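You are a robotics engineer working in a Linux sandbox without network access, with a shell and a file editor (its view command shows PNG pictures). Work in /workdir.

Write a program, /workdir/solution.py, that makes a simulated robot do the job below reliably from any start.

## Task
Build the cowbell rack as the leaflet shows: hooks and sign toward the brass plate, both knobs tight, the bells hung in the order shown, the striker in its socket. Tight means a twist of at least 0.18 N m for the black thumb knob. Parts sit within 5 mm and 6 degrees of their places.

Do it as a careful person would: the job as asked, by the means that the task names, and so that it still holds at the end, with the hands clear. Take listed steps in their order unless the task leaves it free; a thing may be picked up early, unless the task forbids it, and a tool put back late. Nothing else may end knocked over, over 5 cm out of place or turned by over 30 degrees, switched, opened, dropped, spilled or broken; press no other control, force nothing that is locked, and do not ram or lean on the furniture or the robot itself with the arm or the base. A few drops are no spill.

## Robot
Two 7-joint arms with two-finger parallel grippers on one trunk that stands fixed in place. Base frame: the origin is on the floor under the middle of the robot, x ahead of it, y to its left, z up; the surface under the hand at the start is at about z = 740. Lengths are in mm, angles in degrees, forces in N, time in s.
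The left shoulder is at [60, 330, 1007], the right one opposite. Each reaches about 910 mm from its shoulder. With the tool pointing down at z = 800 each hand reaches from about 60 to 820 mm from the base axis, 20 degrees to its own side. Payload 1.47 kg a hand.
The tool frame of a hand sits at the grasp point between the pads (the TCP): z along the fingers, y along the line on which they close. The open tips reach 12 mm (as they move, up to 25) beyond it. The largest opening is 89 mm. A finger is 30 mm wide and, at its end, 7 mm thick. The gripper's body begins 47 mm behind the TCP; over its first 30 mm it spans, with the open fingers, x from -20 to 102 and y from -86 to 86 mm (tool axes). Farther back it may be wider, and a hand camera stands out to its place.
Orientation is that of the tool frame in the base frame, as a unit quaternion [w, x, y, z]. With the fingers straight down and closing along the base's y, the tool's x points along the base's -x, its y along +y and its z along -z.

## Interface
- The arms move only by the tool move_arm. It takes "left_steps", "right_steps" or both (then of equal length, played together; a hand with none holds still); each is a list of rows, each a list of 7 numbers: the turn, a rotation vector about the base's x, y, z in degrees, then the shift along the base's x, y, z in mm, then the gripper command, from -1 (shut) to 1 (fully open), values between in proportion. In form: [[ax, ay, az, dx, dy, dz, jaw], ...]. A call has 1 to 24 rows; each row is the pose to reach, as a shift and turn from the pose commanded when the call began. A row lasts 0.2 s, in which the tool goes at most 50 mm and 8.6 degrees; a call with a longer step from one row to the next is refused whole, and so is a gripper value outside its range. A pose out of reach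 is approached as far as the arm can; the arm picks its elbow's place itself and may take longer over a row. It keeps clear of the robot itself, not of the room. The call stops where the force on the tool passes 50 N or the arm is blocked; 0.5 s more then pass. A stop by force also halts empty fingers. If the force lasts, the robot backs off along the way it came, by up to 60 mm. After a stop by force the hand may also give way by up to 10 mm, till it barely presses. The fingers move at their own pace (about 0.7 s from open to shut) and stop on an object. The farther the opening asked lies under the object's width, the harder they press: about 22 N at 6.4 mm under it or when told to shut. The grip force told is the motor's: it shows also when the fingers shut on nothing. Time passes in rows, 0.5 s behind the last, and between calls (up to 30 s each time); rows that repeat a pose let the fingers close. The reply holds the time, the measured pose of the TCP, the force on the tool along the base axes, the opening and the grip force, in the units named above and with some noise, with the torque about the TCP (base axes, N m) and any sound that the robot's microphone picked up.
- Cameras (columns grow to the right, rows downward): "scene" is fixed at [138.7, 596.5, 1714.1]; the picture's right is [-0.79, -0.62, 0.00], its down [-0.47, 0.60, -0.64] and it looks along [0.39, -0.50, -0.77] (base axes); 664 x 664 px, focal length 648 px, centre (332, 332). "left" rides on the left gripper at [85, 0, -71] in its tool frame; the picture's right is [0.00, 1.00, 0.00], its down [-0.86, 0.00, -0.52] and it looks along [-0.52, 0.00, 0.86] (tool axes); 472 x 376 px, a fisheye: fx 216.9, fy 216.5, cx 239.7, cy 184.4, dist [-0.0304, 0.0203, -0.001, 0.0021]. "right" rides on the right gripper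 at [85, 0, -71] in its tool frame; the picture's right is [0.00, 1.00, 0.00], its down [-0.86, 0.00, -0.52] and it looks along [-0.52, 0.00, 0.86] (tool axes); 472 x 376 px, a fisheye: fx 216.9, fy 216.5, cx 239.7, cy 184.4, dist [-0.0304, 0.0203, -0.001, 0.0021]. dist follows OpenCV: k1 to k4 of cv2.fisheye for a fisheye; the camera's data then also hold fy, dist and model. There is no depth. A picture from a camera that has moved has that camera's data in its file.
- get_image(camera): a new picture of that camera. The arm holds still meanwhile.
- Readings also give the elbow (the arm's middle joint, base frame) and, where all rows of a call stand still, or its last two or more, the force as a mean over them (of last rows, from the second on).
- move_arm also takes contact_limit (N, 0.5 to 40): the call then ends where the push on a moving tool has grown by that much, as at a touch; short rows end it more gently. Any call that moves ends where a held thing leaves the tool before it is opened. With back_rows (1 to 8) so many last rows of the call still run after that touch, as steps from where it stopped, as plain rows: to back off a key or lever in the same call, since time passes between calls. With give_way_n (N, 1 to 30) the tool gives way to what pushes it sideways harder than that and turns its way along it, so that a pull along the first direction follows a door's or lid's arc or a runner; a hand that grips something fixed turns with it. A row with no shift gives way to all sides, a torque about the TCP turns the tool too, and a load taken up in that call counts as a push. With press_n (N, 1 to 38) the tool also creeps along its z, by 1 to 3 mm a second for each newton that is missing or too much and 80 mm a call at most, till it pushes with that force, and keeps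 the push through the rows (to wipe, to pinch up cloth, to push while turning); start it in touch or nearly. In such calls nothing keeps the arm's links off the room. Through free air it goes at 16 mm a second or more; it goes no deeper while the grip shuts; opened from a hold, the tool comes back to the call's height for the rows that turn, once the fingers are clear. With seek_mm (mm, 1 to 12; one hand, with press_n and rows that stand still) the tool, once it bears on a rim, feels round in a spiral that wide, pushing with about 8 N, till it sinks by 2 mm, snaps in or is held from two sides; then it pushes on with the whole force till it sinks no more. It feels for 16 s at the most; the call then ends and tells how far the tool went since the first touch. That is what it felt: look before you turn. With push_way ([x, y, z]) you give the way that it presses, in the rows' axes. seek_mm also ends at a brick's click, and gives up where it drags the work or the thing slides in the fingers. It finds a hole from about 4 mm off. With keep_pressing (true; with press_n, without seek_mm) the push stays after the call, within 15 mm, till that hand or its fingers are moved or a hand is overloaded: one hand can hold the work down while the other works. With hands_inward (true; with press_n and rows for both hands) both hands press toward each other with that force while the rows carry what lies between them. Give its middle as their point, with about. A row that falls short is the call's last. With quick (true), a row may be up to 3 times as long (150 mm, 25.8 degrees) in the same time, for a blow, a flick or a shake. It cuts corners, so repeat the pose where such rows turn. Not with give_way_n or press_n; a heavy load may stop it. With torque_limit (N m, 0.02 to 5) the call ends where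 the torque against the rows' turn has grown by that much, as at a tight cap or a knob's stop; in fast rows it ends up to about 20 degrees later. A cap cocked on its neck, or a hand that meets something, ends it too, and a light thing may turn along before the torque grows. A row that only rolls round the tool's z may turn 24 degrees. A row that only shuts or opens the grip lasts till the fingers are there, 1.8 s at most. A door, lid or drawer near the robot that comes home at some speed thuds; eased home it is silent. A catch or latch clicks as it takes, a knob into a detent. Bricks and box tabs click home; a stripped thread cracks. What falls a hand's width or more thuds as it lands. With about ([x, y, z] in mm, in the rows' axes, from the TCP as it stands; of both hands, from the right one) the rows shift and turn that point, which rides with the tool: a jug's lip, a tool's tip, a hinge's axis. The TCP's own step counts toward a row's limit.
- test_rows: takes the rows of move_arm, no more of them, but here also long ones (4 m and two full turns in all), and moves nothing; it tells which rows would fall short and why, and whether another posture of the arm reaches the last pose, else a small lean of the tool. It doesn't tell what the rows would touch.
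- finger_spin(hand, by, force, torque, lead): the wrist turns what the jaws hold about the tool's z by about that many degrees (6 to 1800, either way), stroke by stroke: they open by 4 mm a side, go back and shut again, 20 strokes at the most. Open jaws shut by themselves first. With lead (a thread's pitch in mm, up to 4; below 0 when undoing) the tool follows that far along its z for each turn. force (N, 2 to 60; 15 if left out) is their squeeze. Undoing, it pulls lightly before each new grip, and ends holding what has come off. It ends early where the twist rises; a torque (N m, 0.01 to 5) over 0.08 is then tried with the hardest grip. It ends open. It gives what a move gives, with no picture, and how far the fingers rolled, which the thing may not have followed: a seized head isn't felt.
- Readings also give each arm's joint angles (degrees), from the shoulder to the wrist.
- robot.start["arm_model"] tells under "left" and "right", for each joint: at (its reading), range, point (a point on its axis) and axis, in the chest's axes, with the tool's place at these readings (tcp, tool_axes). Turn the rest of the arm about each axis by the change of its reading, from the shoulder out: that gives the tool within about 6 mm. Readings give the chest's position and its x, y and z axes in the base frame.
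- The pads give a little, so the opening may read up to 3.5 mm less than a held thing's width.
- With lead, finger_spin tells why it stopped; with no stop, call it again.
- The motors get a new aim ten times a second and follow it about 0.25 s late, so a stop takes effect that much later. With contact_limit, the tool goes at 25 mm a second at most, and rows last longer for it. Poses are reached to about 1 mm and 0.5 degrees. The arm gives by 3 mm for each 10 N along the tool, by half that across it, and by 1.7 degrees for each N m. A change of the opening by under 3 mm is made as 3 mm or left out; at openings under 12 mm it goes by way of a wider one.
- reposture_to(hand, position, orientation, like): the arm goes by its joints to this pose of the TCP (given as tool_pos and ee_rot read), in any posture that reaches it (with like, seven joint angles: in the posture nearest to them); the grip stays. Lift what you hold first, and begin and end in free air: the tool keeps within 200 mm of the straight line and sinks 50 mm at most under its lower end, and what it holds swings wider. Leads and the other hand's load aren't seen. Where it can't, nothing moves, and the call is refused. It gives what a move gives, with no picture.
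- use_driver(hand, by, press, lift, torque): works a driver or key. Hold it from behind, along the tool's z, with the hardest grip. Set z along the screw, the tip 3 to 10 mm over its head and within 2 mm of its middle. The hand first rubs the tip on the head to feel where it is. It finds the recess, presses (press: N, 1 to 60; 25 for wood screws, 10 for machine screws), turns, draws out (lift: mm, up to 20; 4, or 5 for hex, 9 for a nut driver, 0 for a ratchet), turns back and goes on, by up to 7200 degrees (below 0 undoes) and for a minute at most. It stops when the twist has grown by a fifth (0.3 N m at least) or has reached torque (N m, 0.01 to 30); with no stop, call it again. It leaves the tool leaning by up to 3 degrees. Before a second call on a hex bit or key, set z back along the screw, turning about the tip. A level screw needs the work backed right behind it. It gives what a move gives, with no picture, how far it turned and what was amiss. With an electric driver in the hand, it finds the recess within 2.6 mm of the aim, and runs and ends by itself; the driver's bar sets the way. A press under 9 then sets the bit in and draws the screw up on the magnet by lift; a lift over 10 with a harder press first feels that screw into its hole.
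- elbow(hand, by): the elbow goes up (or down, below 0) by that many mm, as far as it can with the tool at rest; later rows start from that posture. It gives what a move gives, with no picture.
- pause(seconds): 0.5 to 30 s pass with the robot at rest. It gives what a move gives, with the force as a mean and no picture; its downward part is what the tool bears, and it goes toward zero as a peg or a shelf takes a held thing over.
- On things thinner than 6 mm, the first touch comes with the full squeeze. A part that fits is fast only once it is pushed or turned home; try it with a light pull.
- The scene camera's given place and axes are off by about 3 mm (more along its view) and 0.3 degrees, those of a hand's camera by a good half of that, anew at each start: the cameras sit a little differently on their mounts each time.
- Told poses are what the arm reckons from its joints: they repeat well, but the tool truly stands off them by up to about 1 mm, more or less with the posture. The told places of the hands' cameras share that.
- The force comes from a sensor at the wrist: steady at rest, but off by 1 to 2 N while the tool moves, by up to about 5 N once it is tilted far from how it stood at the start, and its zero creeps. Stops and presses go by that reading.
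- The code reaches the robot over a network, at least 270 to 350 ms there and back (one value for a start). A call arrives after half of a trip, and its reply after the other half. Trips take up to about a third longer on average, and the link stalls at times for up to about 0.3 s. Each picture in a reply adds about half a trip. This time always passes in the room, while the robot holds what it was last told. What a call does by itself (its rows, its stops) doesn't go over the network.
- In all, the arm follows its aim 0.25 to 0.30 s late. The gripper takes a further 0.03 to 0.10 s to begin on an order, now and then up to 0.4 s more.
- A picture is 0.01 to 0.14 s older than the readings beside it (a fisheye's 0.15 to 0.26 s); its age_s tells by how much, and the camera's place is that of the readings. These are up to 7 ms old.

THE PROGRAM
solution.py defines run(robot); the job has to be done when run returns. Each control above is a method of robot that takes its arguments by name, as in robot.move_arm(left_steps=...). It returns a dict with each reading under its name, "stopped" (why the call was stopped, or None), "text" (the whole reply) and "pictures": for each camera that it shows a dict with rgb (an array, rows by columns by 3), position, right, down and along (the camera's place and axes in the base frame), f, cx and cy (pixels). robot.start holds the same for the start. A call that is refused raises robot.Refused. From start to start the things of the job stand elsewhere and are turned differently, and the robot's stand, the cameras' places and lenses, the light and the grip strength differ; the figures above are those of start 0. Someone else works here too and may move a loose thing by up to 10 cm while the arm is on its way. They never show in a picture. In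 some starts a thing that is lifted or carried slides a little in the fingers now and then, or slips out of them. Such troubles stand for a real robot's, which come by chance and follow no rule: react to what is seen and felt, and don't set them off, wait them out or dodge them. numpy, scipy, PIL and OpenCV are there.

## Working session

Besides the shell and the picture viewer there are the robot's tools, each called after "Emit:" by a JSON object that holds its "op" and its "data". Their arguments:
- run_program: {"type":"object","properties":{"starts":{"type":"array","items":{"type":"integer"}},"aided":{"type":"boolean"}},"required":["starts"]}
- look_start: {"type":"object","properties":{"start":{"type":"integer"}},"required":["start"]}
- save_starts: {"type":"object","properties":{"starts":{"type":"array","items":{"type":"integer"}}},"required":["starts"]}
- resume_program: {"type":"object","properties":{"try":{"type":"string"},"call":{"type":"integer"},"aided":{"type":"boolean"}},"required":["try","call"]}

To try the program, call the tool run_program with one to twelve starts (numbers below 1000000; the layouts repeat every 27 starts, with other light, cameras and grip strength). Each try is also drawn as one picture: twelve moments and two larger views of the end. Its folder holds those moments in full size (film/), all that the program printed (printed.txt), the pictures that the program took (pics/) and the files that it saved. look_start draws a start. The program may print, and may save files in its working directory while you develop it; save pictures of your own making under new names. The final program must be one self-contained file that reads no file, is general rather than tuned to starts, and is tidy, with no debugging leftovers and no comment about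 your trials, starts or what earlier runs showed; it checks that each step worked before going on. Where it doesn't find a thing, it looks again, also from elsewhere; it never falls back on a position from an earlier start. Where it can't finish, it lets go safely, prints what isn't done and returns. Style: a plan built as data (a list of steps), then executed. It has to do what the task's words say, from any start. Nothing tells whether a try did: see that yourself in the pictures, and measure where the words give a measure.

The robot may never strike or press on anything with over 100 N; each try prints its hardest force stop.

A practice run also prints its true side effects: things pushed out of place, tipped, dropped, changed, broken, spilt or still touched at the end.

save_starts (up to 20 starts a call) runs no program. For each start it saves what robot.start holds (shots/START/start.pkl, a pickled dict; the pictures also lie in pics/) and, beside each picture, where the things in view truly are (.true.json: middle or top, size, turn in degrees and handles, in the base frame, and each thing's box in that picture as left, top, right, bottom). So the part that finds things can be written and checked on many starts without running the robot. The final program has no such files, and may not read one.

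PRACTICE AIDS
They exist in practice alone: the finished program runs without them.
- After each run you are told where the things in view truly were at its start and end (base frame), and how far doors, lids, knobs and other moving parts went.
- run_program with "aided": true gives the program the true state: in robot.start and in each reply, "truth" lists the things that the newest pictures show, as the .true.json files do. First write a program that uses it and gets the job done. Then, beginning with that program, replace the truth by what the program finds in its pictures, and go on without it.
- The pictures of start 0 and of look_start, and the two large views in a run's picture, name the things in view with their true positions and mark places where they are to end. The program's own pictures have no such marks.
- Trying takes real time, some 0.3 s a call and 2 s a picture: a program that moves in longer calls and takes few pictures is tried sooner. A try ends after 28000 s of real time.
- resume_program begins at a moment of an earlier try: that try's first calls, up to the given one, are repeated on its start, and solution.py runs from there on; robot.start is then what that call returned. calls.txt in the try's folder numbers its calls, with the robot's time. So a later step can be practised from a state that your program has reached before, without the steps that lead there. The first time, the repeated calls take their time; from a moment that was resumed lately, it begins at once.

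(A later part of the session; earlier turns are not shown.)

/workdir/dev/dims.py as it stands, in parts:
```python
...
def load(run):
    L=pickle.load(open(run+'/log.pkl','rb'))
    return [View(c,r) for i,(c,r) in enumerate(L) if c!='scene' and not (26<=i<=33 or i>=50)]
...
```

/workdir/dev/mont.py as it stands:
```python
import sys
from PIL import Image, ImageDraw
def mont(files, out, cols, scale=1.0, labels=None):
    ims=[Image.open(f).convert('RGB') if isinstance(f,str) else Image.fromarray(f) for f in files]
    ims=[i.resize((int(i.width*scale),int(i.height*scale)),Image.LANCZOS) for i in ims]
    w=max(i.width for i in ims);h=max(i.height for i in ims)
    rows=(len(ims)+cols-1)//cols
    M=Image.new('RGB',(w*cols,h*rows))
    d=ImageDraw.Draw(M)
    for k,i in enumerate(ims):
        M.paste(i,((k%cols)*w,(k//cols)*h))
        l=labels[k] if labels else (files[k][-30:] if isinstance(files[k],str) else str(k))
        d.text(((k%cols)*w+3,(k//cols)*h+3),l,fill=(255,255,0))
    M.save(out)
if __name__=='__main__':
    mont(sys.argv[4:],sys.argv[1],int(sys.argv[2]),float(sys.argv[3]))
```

```bash
cd /workdir && cat dev/wrap.py dev/mock.py dev/data.py build.py solution.py; cut -c1-170 mock/6/log.txt | tail -70
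```

```text
"""Development harness: logs what the program does to log.txt, and saves views."""
import sol,time,pickle,traceback,numpy as np,cv2,functools
from sol import *
from data import truth_of,draw
np.set_printoptions(suppress=True,precision=1,linewidth=200)
LOG=None;T0=time.time();JOB=[None];N=[0,0];TRUTH={};REC=[]
def log(*a):
    global LOG
    if LOG is None: LOG=open('log.txt','w')
    print(f'[{N[0]} {time.time()-T0:.0f}s]',*a,file=LOG,flush=True)
def P(F): return f'{F[:3,3]} {turn_of(F)}'
class Spy:
    def __init__(s,r): s.r=r;s.start=r.start;s.Refused=r.Refused
    def __getattr__(s,k):
        def f(**a):
            out=getattr(s.r,k)(**a);N[0]+=1
            if k=='get_image': s.truth=out.get('truth');REC.append(dict(call=N[0],hand=a['camera'],pic=out['pictures'][a['camera']],truth=s.truth));return out
            h=a.get('hand') or ('left' if 'left_steps' in a else 'right');o={k:v for k,v in a.items() if 'steps' not in k and k not in('hand','position','orientation','like')}
            if o or out['stopped'] or out.get('heard') or k!='move_arm':
                log('   ',k,h,o,np.array(out[h+'_tool_pos']),'F',out[h+'_wrist_force'],'w',out[h+'_grip_width'],(out['stopped'] or '')[:150],out.get('heard') or '',{k:v for k,v in out.items() if not k.startswith(('left','right','chest')) and k not in('t','text','stopped','pictures','truth','heard')} or '')
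            return out
        return f
def patch(obj,name,after=None,before=None):
    f=getattr(obj,name)
    @functools.wraps(f)
    def g(*a,**k):
        if before: before(*a,**k)
        r=f(*a,**k)
        if after: after(r,*a,**k)
        return r
    setattr(obj,name,g)
def tr(name,F):
    t=getattr(JOB[0].arms.robot,'truth',None)
    if not t: return ''
    key=name.split()[0] if 'bell' in name else name.split()[-1]
    c=[x for x in t if key in x['name'].split()]
    if not c: return ''
    m=carry(F,KINDS[name].shape.middle);x=min(c,key=lambda x:length(m-x['centre']))
    return f"| truth d{np.array(x['centre'])-m} yaw {x['yaw']} tilt {x['tilt']}"
def looked(v,arms,hand):
    j=JOB[0];REC[-1].update(tool=arms.tool(hand),width=arms.width(hand),mount=v.mount.error.copy(),things=dict(j.things),hold=j.hold and (j.hold.name,j.hold.grasp.frame),table=j.scene.table)
def tracked(r,views,guess,things,table):
    d=r[0]@inverse(guess.frame);log('  track',guess.name,len(views),f'{r[1]:.2f}',P(r[0]),'moved',carry(r[0],guess.shape.middle)-carry(guess.frame,guess.shape.middle),turn_of(d),tr(guess.name,r[0]))
    if N[0]>30: cv2.imwrite(f'o{N[0]:03d}_{guess.name.replace(" ","_")}.jpg',np.hstack([draw(v,{**things,guess.name:r[0]},1.5,only=[guess.name]) for v in views[-2:]])[...,::-1])
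patch(sol.Arms,'look',looked);patch(sol,'track',tracked)
patch(sol,'search',lambda r,v,n,*a:log('  search',n,len(v),f'{r[1]:.2f}',P(r[0]),tr(n,r[0])))
patch(sol.Job,'__init__',lambda r,j,rb:JOB.__setitem__(0,j))
patch(sol.Scene,'carry_plan',lambda l,s,n,src,tg,hold=None,doubt=0:log(' plan',n,'held' if hold else '',l.hand,'pinch',l.grasp.pinch.centre,'from',stance_of(l.hand,l.start@l.grasp.frame),'to',stance_of(l.hand,l.end@l.grasp.frame),'' if l.target in tg else 'RELAY'))
patch(sol,'stroke',lambda r,*a:log(' stroke',r[0],stance_of(r[0],r[1]),(r[2]-r[1])[:2,3]))
patch(sol,'slide_goal',lambda r,*a:log('slide',P(r[0]),'->',P(r[-1])))
patch(sol.Job,'build',before=lambda j,s:log('STEP',s.part))
patch(sol.Job,'find',before=lambda j,n:log(' FIND',n))
patch(sol.Arms,'straighten',before=lambda a,h:log(' straighten',h,a.readings[h+'_joint angles']))
patch(sol.Job,'misfit',lambda r,j,s:log(' misfit',s.part,f'{r:.2f}',P(inverse(j.things[s.bearer])@j.things[s.part])))
patch(sol.Trouble,'__init__',lambda r,e,*a:log('TROUBLE',*a,[ (np.array(JOB[0].arms.readings[h+'_tool_pos']),JOB[0].arms.readings[h+'_joint angles'],JOB[0].arms.width(h)) for h in HANDS if not JOB[0].arms.parked(h)]))
def run(robot,fn=None):
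    try: (fn or sol.run)(Spy(robot))
    except Exception: log(traceback.format_exc());print('CRASH')
    log('END',JOB[0].built,'t',JOB[0].arms.readings['t'])
    pickle.dump(REC,open('rec.pkl','wb'))
"""Kinematic stand-in for the robot: python mock.py layout[:drop-name:rest] ..."""
import os,sys,time
from data import *
import wrap as W, sol
TONE=dict(table=(0,0,0),slate=(.15,.21,-.35),black=(.1,.1,-1.),white=(.13,.11,.5),wood=(.45,-.4,-.1),yellow=(.45,-1.4,-.25),red=(1.6,-.15,-.9),green=(-1.1,-.45,-.8),paper=(.15,.1,.5));TONE[None]=(.15,.15,.2)
def rgb(c):
    a,b,l=np.array(TONE[c])+(-.17,-.12,4.8);g=l-(a+b)/3;return np.exp([g+a,g,g+b])-10
L0=pickle.load(open('/workdir/runs/014_start0/log.pkl','rb'))[0][1]['pictures']['right']
V0=View(L0,Mount(),[]);rows,cols=np.indices((376,472));x=(cols+.5-L0['cx'])/L0['f'];y=(rows+.5-L0['cy'])/L0['fy']
an=np.interp(np.hypot(x,y),V0.spread(np.linspace(0,1.5,80)),np.linspace(0,1.5,80));RAYS=np.dstack([unit(np.dstack([x,y]))*np.sin(an)[...,None],np.cos(an)]).reshape(-1,3).astype('f4')
def render(cam,placed,tb):
    d=RAYS@cam[:3,:3].T.astype('f4');e=cam[:3,3];t=(e[2]-TABLE)/np.maximum(-d[:,2],1e-3);im=np.where((inside(tb,e+d*t[:,None])>0)[:,None],rgb('table'),(60,80,130))
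    for sh,F in placed:
        B=inverse(F);eye=carry(B,e)
        for (c,lo,hi),pl in zip(sh.solids,sh.faces):
            p=np.vstack([lo,hi]);m=p.mean(0);r=length(p-m).max();v=carry(F,m)-e;D=length(v)
            i=np.flatnonzero(d@(v/D).astype('f4')>(np.sqrt(1-(r/D)**2) if D>r else -1))
            rate=d[i]@F[:3,:3]@pl[:,:3].T;cr=(pl[:,3]-pl[:,:3]@eye)/np.where(rate==0,1e-9,rate);en=np.where(rate<0,cr,-1e9);k=en.argmax(1);en=en.max(1)
            ok=(en>0)&(en<np.where(rate>=0,cr,1e9).min(1))&(en<t[i]);i=i[ok];t[i]=en[ok];n=pl[k[ok],:3]
            col=np.where(((n[:,1]<-.9)&bool(sh.front))[:,None],rgb(sh.front or c),rgb(c));im[i]=col*(.85+.4*(n@F[:3,:3].T@unit((.5,.35,.8))))[:,None]
    im=cv2.GaussianBlur(im.reshape(376,472,3),(0,0),.7)+np.random.normal(size=(376,472,1))*1.5
    return im.clip(0,255).astype('u1')
class Mock:
    class Refused(Exception): pass
    def __init__(s,n,drop=None,rest=0):
        s.T,s.tb=world(n);s.tool={h:PARK[h].copy() for h in HANDS};s.w={h:88.9 for h in HANDS};s.held=None;s.t=0;s.drop=drop;s.rest=int(rest);s.rng=np.random.default_rng(n)
        if n==1: s.T['leaflet']=standing(1075,0,740,-90)
        s.mount={h:twist(s.rng.normal(size=6)*[1.5,1.5,1.5,.2,.2,.2]) for h in HANDS};s.start=s.reply()
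    def reply(s,stopped=None):
        r=dict(stopped=stopped,t=round(s.t))
        for h in HANDS: r.update({h+'_tool_pos':s.tool[h][:3,3].tolist(),h+'_ee_rot':Rotation.from_matrix(s.tool[h][:3,:3]).as_quat(scalar_first=True).tolist(),h+'_grip_width':s.w[h],h+'_joint angles':[0]*7,h+'_wrist_force':[0,0,0]})
        return r
    def get_image(s,camera):
        c=s.tool[camera]@CAMERA;u,_,v=np.linalg.svd(c[:3,:3]);c[:3,:3]=u@v
        im=render(c@s.mount[camera],[(KINDS[n].shape,f) for n,f in s.T.items()]+[(fingers(round(s.w[camera])),s.tool[camera])],s.tb)
        return dict(pictures={camera:dict(L0,rgb=im,position=c[:3,3],right=c[:3,0],down=c[:3,1],along=c[:3,2])},truth=[dict(name=n,centre=carry(f,KINDS[n].shape.middle),yaw=round(turn_of(f)[2]),tilt=0) for n,f in s.T.items()])
    def reposture_to(s,hand,**k): s.tool[hand]=PARK[hand].copy();return s.reply()
    def finger_spin(s,hand,**k):
        n=s.held[0];s.held=None;s.w[hand]=42;dz=928-s.T[n][2,3];s.T[n][2,3]+=dz;s.tool[hand][2,3]+=dz;s.t+=150
        return s.reply('the twist at the wrist rose to the torque asked for')
    def floor(s,n):
        F=s.T[n];low=carry(F,KINDS[n].shape.corners)[:,2].min();p=carry(inverse(s.T['base']),carry(F,KINDS[n].shape.core))
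        if 'bell' in n and low>800: return 1
        if low>880 and n in('beam','sign','first knob','second knob'): return low-{'beam':910,'sign':928}.get(n,934)
        return low-(759.6 if inside(PLATE_BOUNDS,p)>0 else 740)
    def move_arm(s,left_steps=None,right_steps=None,**o):
        h='left' if left_steps else 'right';R=np.array(left_steps or right_steps);assert len(R)<=24,len(R);s.t+=.2*len(R)+.8
        Q=turn(np.vstack([[0,0,0],R[:,:3]]));assert length(np.diff(np.vstack([[0,0,0],R[:,3:6]]),axis=0)).max()<=50 and length(turn_of(Q[1:]@Q[:-1].transpose(0,2,1))).max()<=8.6,'long row'
        T0=s.tool[h].copy();want=(R[-1,6]+1)*44.45;stop=None
        for r in R:
            old=s.tool[h];s.tool[h]=pose(T0[:3,3]+r[3:6],turn(r[:3])@T0[:3,:3]);P=Postures(h,s.tool[h][None])
            if P.span[0]>648 or abs(P.roll[0])>170: W.log('MOCK out of reach',P.span,P.roll)
            if s.held and s.held[1]==h:
                n=s.held[0];s.T[n]=s.tool[h]@s.held[2];f=s.floor(n)
                if f<0 and o.get('contact_limit'): s.tool[h][2,3]-=f;s.T[n][2,3]-=f;stop='the force on the tool changed';break
                if n==s.drop and s.T[n][2,3]>830:
                    s.drop=None;s.held=None;s.w[h]=0;k=KINDS[n]
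                    for _ in range(200):
                        F=standing(*(s.T[n][:2,3]+s.rng.normal(size=2)*70),740,s.rng.uniform(0,360))@k.rests[s.rest]
                        if inside(s.tb,F[:3,3])>60 and clearance(((F@k.shape.boxes[0])[None],k.shape.boxes[1]),boxes_of([(KINDS[m].shape,f) for m,f in without(s.T,n).items()]))[0]>3: break
                    s.T[n]=F;return s.reply('the held thing left the tool')
            if s.w[h]<3 and o.get('contact_limit')==25:
                B=s.T['base'];d=(s.tool[h]-old)[:3,3]@B[:3,1]*-np.sign(B[0,1])*.9;s.T['base']=pulled(B,*((d,0) if carry(inverse(B),old[:3,3])[0]<0 else (0,d)),0)
            else:
                c=clearance(P.boxes(gripper(max(4,round(s.w[h])))),boxes_of([(KINDS[m].shape,f) for m,f in without(s.T,s.held and s.held[0]).items()]))[0]
                if c<0: W.log('MOCK collision',round(c,1),s.tool[h][:3,3])
        if s.held and s.held[1]==h:
            if want>s.w[h]: s.held=None;s.w[h]=want
        elif want<1 and s.w[h]>3:
            s.w[h]=0
            for n,F in s.T.items():
                for p in KINDS[n].pinches:
                    c=carry(inverse(s.tool[h])@F,p.centre)
                    if abs(c[0])<14 and abs(c[1])<9 and -5<c[2]<25 and not s.held:
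                        s.T[n]=shifted(F,-c[1]*s.tool[h][:3,1]);s.held=(n,h,inverse(s.tool[h])@s.T[n]);s.w[h]=p.width-1
        else: s.w[h]=want
        return s.reply(stop)
if __name__=='__main__':
    for a in sys.argv[1:]:
        d=f'/workdir/mock/{a.replace(" ","_")}';os.system(f'rm -rf {d};mkdir -p {d}');os.chdir(d);W.LOG=None;W.N[0]=0;W.REC.clear();t0=W.T0=time.time()
        p=a.replace('_',' ').split(':');m=Mock(int(p[0]),*p[1:]);W.run(m);t=open('log.txt').read();os.remove('rec.pkl')
        print(a,len(W.JOB[0].built),'calls',W.N[0],'sim',round(m.t),'cpu',round(time.time()-t0),{k:t.count(k) for k in('TROUBLE','RELAY','FIND','stroke','MOCK') if k in t},flush=True)
import sys,pickle,json; sys.path.insert(0,'/workdir/dev')
from sol import *
from mont import mont
np.set_printoptions(suppress=True,precision=2,linewidth=170)
def tool(r,h): return pose(r[h+'_tool_pos'],Rotation.from_quat(r[h+'_ee_rot'],scalar_first=True).as_matrix())
def views_of(L,mounts=None):
    mounts=mounts or {h:Mount() for h in HANDS}
    return [View(r['pictures'][c],mounts[c],[(fingers(round(r[c+'_grip_width'])),tool(r,c),1.)]) for c,r in L if c!='scene']
def truth_of(items):
    out={};seen=set()
    for t in items:
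        key=(t['name'],tuple(t['centre']))
        if key in seen: continue
        seen.add(key);n=t['name']
        k=[k for k in KINDS if k not in out and (k.split()[0] in n.split() if 'bell' in k else k.split()[-1] in n.split())]
        if not k: continue
        F=standing(*t['centre'][:2],t['foot_top_z'][0],t['yaw'])
        out[k[0]]=F@pose((0,21.5,0)) if k[0]=='beam' else F
    if 'holder' not in out and 'striker' in out: out['holder']=out['striker']@standing(0,0,-12,90)
    return out
def draw(v,things,scale=2,gamma=.8,only=None):
    im=cv2.resize(v.lens['rgb'][:315],None,fx=scale,fy=scale,interpolation=cv2.INTER_CUBIC);im=((im/255.)**gamma*255).astype('u1')
    for n,F in things.items():
        if only and n not in only: continue
        e=v.edges(KINDS[n].shape,F,v.frame,screens_of(without(things,n)),2)
        for u in v.project(e[0],v.frame) if e else []: cv2.circle(im,tuple(np.rint((u+.5)*scale-.5).astype(int)),0,(0,255,255),-1)
    return im
import glob
def layout(s):
    items=[]
    for f in sorted(glob.glob(f'/workdir/shots/{s}/**/*.true.json',recursive=True)+glob.glob(f'/workdir/shots/{s+27}/**/*.true.json',recursive=True)*0):
        j=json.load(open(f));items+=j if isinstance(j,list) else j.get('things',[])
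    return truth_of(items)
def world(s):
    T=layout(s)
    FT=pickle.load(open('/workdir/v/fits14.pkl','rb'))
    if 'leaflet' not in T: T['leaflet']=FT[s][0].get('leaflet') if s in FT and 'leaflet' in FT[s][0] else standing(T['base'][0,3]+235,T['base'][1,3],740,-90)
    xs=np.array([f[:2,3] for n,f in T.items() if n!='leaflet']);x0=min(xs[:,0].min()-25,T['base'][0,3]-290);y=T['base'][1,3]
    return T,np.array([(x0,y-660),(x0+710,y+620)])
def world(s):
    T=layout(s);LF=pickle.load(open('/workdir/v/leaf.pkl','rb'));b=T['base'][:2,3]
    if s in LF: T['leaflet'],tb=LF[s]
    else: T['leaflet']=standing(b[0]+250,b[1],740,-90);tb=np.array([(b[0]-290,b[1]-640),(b[0]+420,b[1]+640)])
    return T,tb
import glob,sys
text='\n\n\n'.join(open(f).read().strip('\n') for f in sorted(glob.glob('/workdir/src/[0-9]*.py')))+'\n'
open('/workdir/dev/sol.py','w').write(text)
if len(sys.argv)>1 and sys.argv[1]=='final': open('/workdir/solution.py','w').write(text)
print(text.count('\n'),'lines')
import sys; sys.path.insert(0,'/workdir/dev')
from wrap import run
[125 31s]     finger_spin left {'by': 1080, 'force': 20, 'torque': 0.25, 'lead': 1} [594.2 296.1 956.2] F [0, 0, 0] w 42 the twist at the wrist rose to the torque asked f
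[132 31s]   track first knob 2 0.74 [604.2 296.4 927.7] [  -1.5   -0.6 -177.4] moved [1.4 0.2 1.4] [-0.2  1.1  0.4] | truth d[ 0.1 -0.1  0.3] yaw 173 tilt 0
[132 31s]  misfit first knob 0.09 [-167.8    0.1   18. ] [ -0.2  -0.5 -88.1]
[132 31s] STEP second knob
[132 32s]  plan second knob  left pinch (0, 0, 9) from [413.7 418.6 766.2  14.5   0.    0. ] to [616.6 -38.8 953.7 -27.8  -0.1  -0.1] 
[137 32s]   track second knob 1 0.77 [411.9 418.5 738.4] [-0.2  0.  -4.7] moved [-1.8 -0.  -1.2] [ -0.2   0.  -19.2] | truth d[1.1 0.4 1.6] yaw 22 tilt 0
[137 32s] TROUBLE the second knob has moved [(array([413.7, 418.6, 803.2]), [0, 0, 0, 0, 0, 0, 0], np.float64(45.99999999999999))]
[137 32s]  plan second knob  left pinch (0, 0, 9) from [403.1 417.  768.4  10.3  -0.2   0. ] to [608.7 -34.6 957.2 -27.8  -0.1  -0.1] 
[139 32s]   track second knob 1 0.77 [411.8 418.7 738.4] [-0.1  0.1  9.5] moved [-0.   0.1  0. ] [ 0.   0.  -0.8] | truth d[1.1 0.3 1.6] yaw 22 tilt 0
[141 32s]     move_arm left {'contact_limit': 5} [403.  417.3 768.5] F [0, 0, 0] w 45.99999999999999   
[144 33s]   track second knob 1 0.70 [411.6 418.6 768.2] [-0.2  0.3  9.5] moved [-0.2 -0.1 -0.2] [-0.   0.2 -0. ] | truth d[1.4 0.2 1.8] yaw 22 tilt 0
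[144 33s]  plan second knob held left pinch (0, 0, 9) from [403.  417.3 798.5   9.5  -0.2   0. ] to [608.8 -34.7 957.4 -27.8  -0.2  -0.3] 
[148 33s]   track second knob 1 0.71 [616.6 -38.8 959.1] [ -0.1  -0.2 -27.9] moved [-0.1  0.  -0.1] [-0.  -0.1 -0. ] | truth d[ 1.3 -0.6  1.8] yaw -15 tilt 0
[148 33s]   track beam 1 0.61 [609.6 129.1 908.7] [  0.1  -0.  -87.9] moved [-0.8  0.1 -0.2] [ 0.1  0.  -0.1] | truth d[ 1.  -0.5  1.5] yaw -88 tilt 0
[150 33s]     move_arm left {'contact_limit': 4} [607.9 -34.7 962.5] F [0, 0, 0] w 27 the force on the tool changed  
[151 33s]     finger_spin left {'by': 1080, 'force': 20, 'torque': 0.25, 'lead': 1} [607.9 -34.7 956.4] F [0, 0, 0] w 42 the twist at the wrist rose to the torque asked f
[158 34s]   track second knob 2 0.72 [616.7 -39.7 927.6] [ -0.2  -0.1 -30.5] moved [ 1.1 -0.7  1.4] [-0.3  0.1 -2.6] | truth d[0.2 0.1 0.4] yaw -15 tilt 0
[158 34s]  misfit second knob 0.20 [168.1   0.2  17.5] [ 0.3 -0.5 55.9]
[158 34s] STEP sign
[158 34s]  plan sign  left pinch (0, 0, 34) from [584.8 495.2 791.3 -40.1   0.   -0. ] to [610.2 128.3 978.3 -87.9  -0.1  -0. ] 
[163 34s]   track sign 1 0.87 [584.  496.7 739.3] [  0.   -0.  -39.9] moved [-0.8  1.5 -0.5] [-0.  -0.   0.1] | truth d[ 1.  -0.7  0.7] yaw -40 tilt 0
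[165 34s]     move_arm left {'contact_limit': 5} [584.  496.7 790.8] F [0, 0, 0] w 30.0   
[168 35s]   track sign 1 0.85 [584.1 496.6 768.2] [ -0.1  -0.2 -40. ] moved [-0.  -0.  -1.1] [-0.2 -0.1 -0. ] | truth d[ 1.  -0.7  1.8] yaw -40 tilt 0
[168 35s]  plan sign held left pinch (0, 0, 34) from [584.  496.7 820.8 -39.9  -0.   -0. ] to [610.3 128.2 979.4 -87.8   0.1  -0.1] 
[172 35s]   track sign 1 0.49 [609.5 145.9 955.8] [  1.2   1.3 -88. ] moved [-0.7 16.9  2.9] [ 1.8  0.1 -0.1] | truth d[  0.7 -18.1  -1.2] yaw -88 tilt 0
[172 35s]   track beam 1 0.79 [610.5 129.7 908.8] [  0.   -0.1 -87.9] moved [ 0.2  1.6 -0. ] [ 0. -0. -0.] | truth d[ 0.1 -1.2  1.4] yaw -88 tilt 0
[172 35s] TROUBLE the sign has slid in the fingers [(array([ 610.2,  128.2, 1005.4]), [0, 0, 0, 0, 0, 0, 0], 11)]
[172 35s]  plan sign held left pinch (0, 0, 34) from [ 610.2  128.2 1005.4  -87.8    0.1   -0.1] to [611.  113.6 977.  -87.7  -1.6  -0.3] 
[174 36s]   track sign 1 0.55 [610.  108.4 950.1] [-11.9 -12.3 -87.1] moved [ -0.6 -14.8  -3.6] [-15.4  -0.5   0.1] | truth d[ 1.4 -3.3  3. ] yaw -88 tilt 0
[174 36s]   track beam 1 0.87 [610.5 129.7 908.6] [  0.   -0.1 -88. ] moved [ 0.1  0.  -0.2] [ 0.  -0.  -0.1] | truth d[ 0.  -1.2  1.6] yaw -88 tilt 0
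[174 36s] TROUBLE the sign has slid in the fingers [(array([ 611. ,  113.6, 1003. ]), [0, 0, 0, 0, 0, 0, 0], 11)]
[174 36s]  plan sign held left pinch (0, 0, 34) from [ 611.   113.6 1003.   -87.7   -1.6   -0.3] to [611.9 120.8 979.  -87.9  13.8   0.1] 
[176 36s]   track sign 1 0.60 [610.4 129.6 958.1] [  3.8   3.7 -88.1] moved [ 0.  -2.2  5.4] [ 4.8  0.2 -0.2] | truth d[ 1.4 -1.8 -3.4] yaw -88 tilt 0
[176 36s]   track beam 1 0.85 [610.5 130.1 909. ] [  0.1  -0.1 -87.9] moved [-0.   0.4  0.4] [0. 0. 0.] | truth d[ 0.1 -1.6  1.2] yaw -88 tilt 0
[178 37s]   track sign 1 0.62 [610.4 130.  957. ] [  2.5   2.5 -88. ] moved [ 0.  -1.6  3.9] [ 3.2  0.1 -0.1] | truth d[ 1.4 -0.5 -7.2] yaw -88 tilt 0
[178 37s]   track beam 1 0.85 [610.5 130.1 908.9] [  0.1  -0.2 -87.9] moved [-0.  -0.1 -0.1] [-0.  -0.1  0. ] | truth d[ 0.1 -1.5  1.3] yaw -88 tilt 0
[180 37s]   track sign 1 0.62 [610.4 129.9 956.2] [  2.    1.8 -87.9] moved [-0.  -1.2  3.2] [2.5 0.1 0. ] | truth d[  1.4   0.4 -10.3] yaw -88 tilt 0
[180 37s]   track beam 1 0.85 [610.5 129.9 908.9] [  0.1  -0.2 -87.9] moved [ 0.  -0.1 -0.1] [ 0. -0. -0.] | truth d[ 0.  -1.4  1.4] yaw -88 tilt 0
[182 37s]     move_arm left {'contact_limit': 6} [611.6 129.6 982.8] F [0, 0, 0] w 11 the force on the tool changed  
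[183 37s]     move_arm left {'press_n': 10, 'seek_mm': 4, 'push_way': [0, 0, -1]} [611.6 129.6 982.8] F [0, 0, 0] w 11   
[184 37s] TROUBLE the sign does not go into its place [(array([611.6, 129.6, 993.4]), [0, 0, 0, 0, 0, 0, 0], 11)]
[184 37s]  plan sign held left pinch (0, 0, 34) from [611.6 129.6 993.4 -87.6   3.3  -0.2] to [611.7 129.6 967.4 -87.6   3.3  -0.2] 
[186 38s]   track sign 1 0.65 [610.4 129.7 958. ] [  3.4   3.1 -87.8] moved [ 0.  -2.1  5. ] [4.2 0.1 0.1] | truth d[  1.4   2.  -15.4] yaw -88 tilt 0
[186 38s]   track beam 1 0.85 [610.5 129.9 908.8] [  0.1  -0.2 -87.9] moved [-0.  -0.1 -0. ] [-0.1 -0.   0. ] | truth d[ 0.1 -1.3  1.4] yaw -88 tilt 0
[188 38s]   track sign 1 0.63 [610.3 129.8 954.4] [  0.3  -0.1 -87.8] moved [-0.  -0.1  1.6] [ 0.2 -0.   0.1] | truth d[  1.5   1.  -17. ] yaw -88 tilt 0
[188 38s]   track beam 1 0.83 [610.5 129.8 908.7] [  0.1  -0.1 -87.8] moved [-0.  -0.1 -0.1] [0.1 0.  0. ] | truth d[ 0.1 -1.2  1.5] yaw -88 tilt 0
[190 38s]     move_arm left {'contact_limit': 6} [611.6 132.5 980.1] F [0, 0, 0] w 11 the force on the tool changed  
[191 38s]     move_arm left {'press_n': 10, 'seek_mm': 4, 'push_way': [0, 0, -1]} [611.6 132.5 980.1] F [0, 0, 0] w 11   
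[192 38s] TROUBLE the sign does not go into its place [(array([611.6, 132.5, 986.5]), [0, 0, 0, 0, 0, 0, 0], 11)]
[192 39s]  plan sign held left pinch (0, 0, 34) from [611.6 132.5 986.5 -87.7  -1.1  -0.2] to [589.5 535.4 773.7  60.1   1.   -0.5] RELAY
[196 40s]   track sign 1 0.53 [591.9 536.8 767.7] [ 0.1 -0.  60.1] moved [-0.1 -0.2 -2.3] [0.1 0.  0.1] | truth d[ -1.6   0.1 -14.7] yaw 60 tilt 0
[198 40s]     move_arm left {'contact_limit': 3} [589.5 535.7 792. ] F [0, 0, 0] w 11 the force on the tool changed  
[199 40s] TROUBLE the sign does not go into its place [(array([589.5, 535.7, 806. ]), [0, 0, 0, 0, 0, 0, 0], 11)]
[199 41s]  plan sign held left pinch (0, 0, 34) from [589.5 535.7 806.   60.1   0.8  -0.6] to [589.2 537.1 776.   30.1   0.4  -0.9] RELAY
[201 41s]   track sign 1 0.56 [591.9 537.  768.8] [ 0.1 -0.1 30.1] moved [-0.1 -0.1 -1.2] [ 0.1 -0.   0.1] | truth d[ -1.2   1.  -13.6] yaw 30 tilt 0
[203 41s]     move_arm left {'contact_limit': 3} [589.3 537.2 791.9] F [0, 0, 0] w 11 the force on the tool changed  
[204 41s] TROUBLE the sign does not go into its place [(array([589.3, 537.2, 807.2]), [0, 0, 0, 0, 0, 0, 0], 11)]
[204 42s]  plan sign held left pinch (0, 0, 34) from [589.3 537.2 807.2  30.    0.4  -0.8] to [611.7 132.  963.9 -87.8  -0.9  -0.1] 
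[207 42s]   track sign 1 0.67 [610.3 129.6 955.4] [  0.2  -0.  -87.8] moved [-0.  -0.3  2.6] [0.2 0.  0.1] | truth d[  1.5   0.9 -16.2] yaw -88 tilt 0
[207 43s]   track beam 1 0.84 [610.5 129.7 908.7] [  0.2  -0.1 -87.9] moved [ 0.1 -0.   0. ] [ 0.1  0.  -0.1] | truth d[ 0.  -1.1  1.5] yaw -88 tilt 0
[209 43s]   track sign 1 0.62 [610.3 129.6 953.9] [  0.2   0.  -87.8] moved [-0.1 -0.1  1.1] [0.1 0.  0.1] | truth d[  1.6   1.  -17.3] yaw -88 tilt 0
[209 43s]   track beam 1 0.84 [610.5 129.8 908.7] [  0.2  -0.1 -87.9] moved [-0.1  0.1 -0. ] [-0.  -0.   0.1] | truth d[ 0.1 -1.2  1.5] yaw -88 tilt 0
[211 43s]     move_arm left {'contact_limit': 6} [611.8 132.5 980.1] F [0, 0, 0] w 11 the force on the tool changed  
[212 43s]     move_arm left {'press_n': 10, 'seek_mm': 4, 'push_way': [0, 0, -1]} [611.8 132.5 980.1] F [0, 0, 0] w 11   
[213 43s] TROUBLE the sign does not go into its place [(array([611.8, 132.5, 986.2]), [0, 0, 0, 0, 0, 0, 0], 11)]
[213 44s]  plan sign held left pinch (0, 0, 34) from [611.8 132.5 986.2 -88.1  -1.1  -0.1] to [628.5 499.3 773.5 149.8   0.7   0.9] RELAY
[217 44s]   track sign 1 0.57 [627.1 502.  768.1] [  0.2   0.  149.9] moved [ 0.2 -0.  -1.9] [ 0.   0.1 -0.1] | truth d[ -0.2  -1.8 -15.4] yaw 150 tilt 0
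[219 44s]     move_arm left {'contact_limit': 3} [628.3 499.3 792. ] F [0, 0, 0] w 11 the force on the tool changed  
[220 44s] TROUBLE the sign does not go into its place [(array([628.3, 499.3, 805.4]), [0, 0, 0, 0, 0, 0, 0], 11)]
[223 45s] END ['first post', 'second post', 'beam', 'first knob', 'second knob'] t 740
```

```bash
cd /workdir && cat > dev/t_tilt.py <<'E'
from data import *
import collections
c=collections.defaultdict(list)
for s in range(27):
    for f in glob.glob(f'/workdir/shots/{s}/**/*scene*.true.json',recursive=True):
        j=json.load(open(f))
        for t in (j if isinstance(j,list) else j.get('things',[])): c[t['name']].append(t.get('tilt'))
for k,v in c.items(): print(k,len(v),max(x for x in v if x is not None))
print(t)
E
python dev/t_tilt.py; grep -n "second post" mock/6/log.txt | cut -c1-200 | head -12
```

```text
slate rack base 27 0
oak post 54 0
hook beam 27 0
supper sign 27 0
red cowbell 27 0
yellow cowbell 27 0
green cowbell 27 0
white cowbell 27 0
bell striker 27 0
black thumb knob 54 0
wooden parts holder 18 0
bell rack leaflet 3 0
{'name': 'wooden parts holder', 'centre': [588.0, 310.0, 760.0], 'size': [180.0, 60.0, 40.0], 'yaw': 20.0, 'tilt': 0, 'foot_top_z': [740.0, 780.0], 'box': [223, 432, 358, 475]}
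10:[28 7s]   track second post 8 0.86 [609.4 392.1 750.1] [ 0.2 -0.2  3.7] moved [ 0.3 -0.  -0. ] [ 0.1 -0.2 -0.4] | truth d[-0.1  0.2  1.9] yaw -86 tilt 0
30:[50 22s] STEP second post
31:[50 22s]  plan second post  left pinch (0, 0, 128) from [607.3 391.5 888.    3.6   0.8 -10. ] to [613.2 -38.8 896.4   2.    0.3 -10.1] 
32:[55 23s]   track second post 1 0.53 [624.2 412.  748.5] [ 6.2 -0.9  2.9] moved [14.  10.6 -2.2] [ 6.1 -0.7 -0.6] | truth d[-14.  -10.4   4.1] yaw -86 tilt 0
33:[55 23s] TROUBLE the second post has moved [(array([594. , 390.4, 962.5]), [0, 0, 0, 0, 0, 0, 0], np.float64(40.0))]
34:[55 23s]  plan second post  left pinch (0, 0, 128) from [622.3 398.7 885.7 -87.2  -3.7  -1.3] to [613.2 -38.8 896.4   2.    0.3 -10.1] 
35:[58 23s]   track second post 1 0.69 [607.5 424.2 751. ] [  8.9   8.7 -83.8] moved [-14.8   4.4   1.3] [5.1 0.8 3. ] | truth d[  0.8 -14.8   2.7] yaw -86 tilt 0
36:[58 23s] TROUBLE the second post has moved [(array([620.6, 403.6, 961.2]), [0, 0, 0, 0, 0, 0, 0], np.float64(40.0))]
37:[58 23s]  plan second post  left pinch (0, 0, 128) from [608.4 398.6 894.   95.8   1.4  -0.6] to [ 611.9  -38.9  903.8 -178.     0.3  -10.1] 
38:[61 23s]   track second post 1 0.79 [608.4 394.  749.3] [ 1.3 -0.9 92.9] moved [  0.6 -14.8   0.1] [-10.    0.1  -2.9] | truth d[0.2 0.1 2.7] yaw -86 tilt 0
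39:[61 23s] TROUBLE the second post has moved [(array([607.7, 397. , 962.2]), [0, 0, 0, 0, 0, 0, 0], np.float64(40.0))]
40:[61 24s]  plan second post  left pinch (0, 0, 128) from [609.  392.5 887.2 -87.1  -8.6  -0.2] to [613.2 -38.8 896.4   2.    0.3 -10.1] 
```

```bash
cd /workdir && ls mock/6 | head -20 && python dev/mont.py v/m.png 2 1 mock/6/o055_second_post.jpg mock/6/o172_sign.jpg
```

```text
log.txt
o031_first_post.jpg
o036_first_post.jpg
o040_base.jpg
o040_first_post.jpg
o050_first_post.jpg
o055_second_post.jpg
o058_second_post.jpg
o061_second_post.jpg
o065_second_post.jpg
o070_second_post.jpg
o074_base.jpg
o074_second_post.jpg
o084_second_post.jpg
o089_beam.jpg
o094_beam.jpg
o097_base.jpg
o097_beam.jpg
o106_beam.jpg
o111_first_knob.jpg
```

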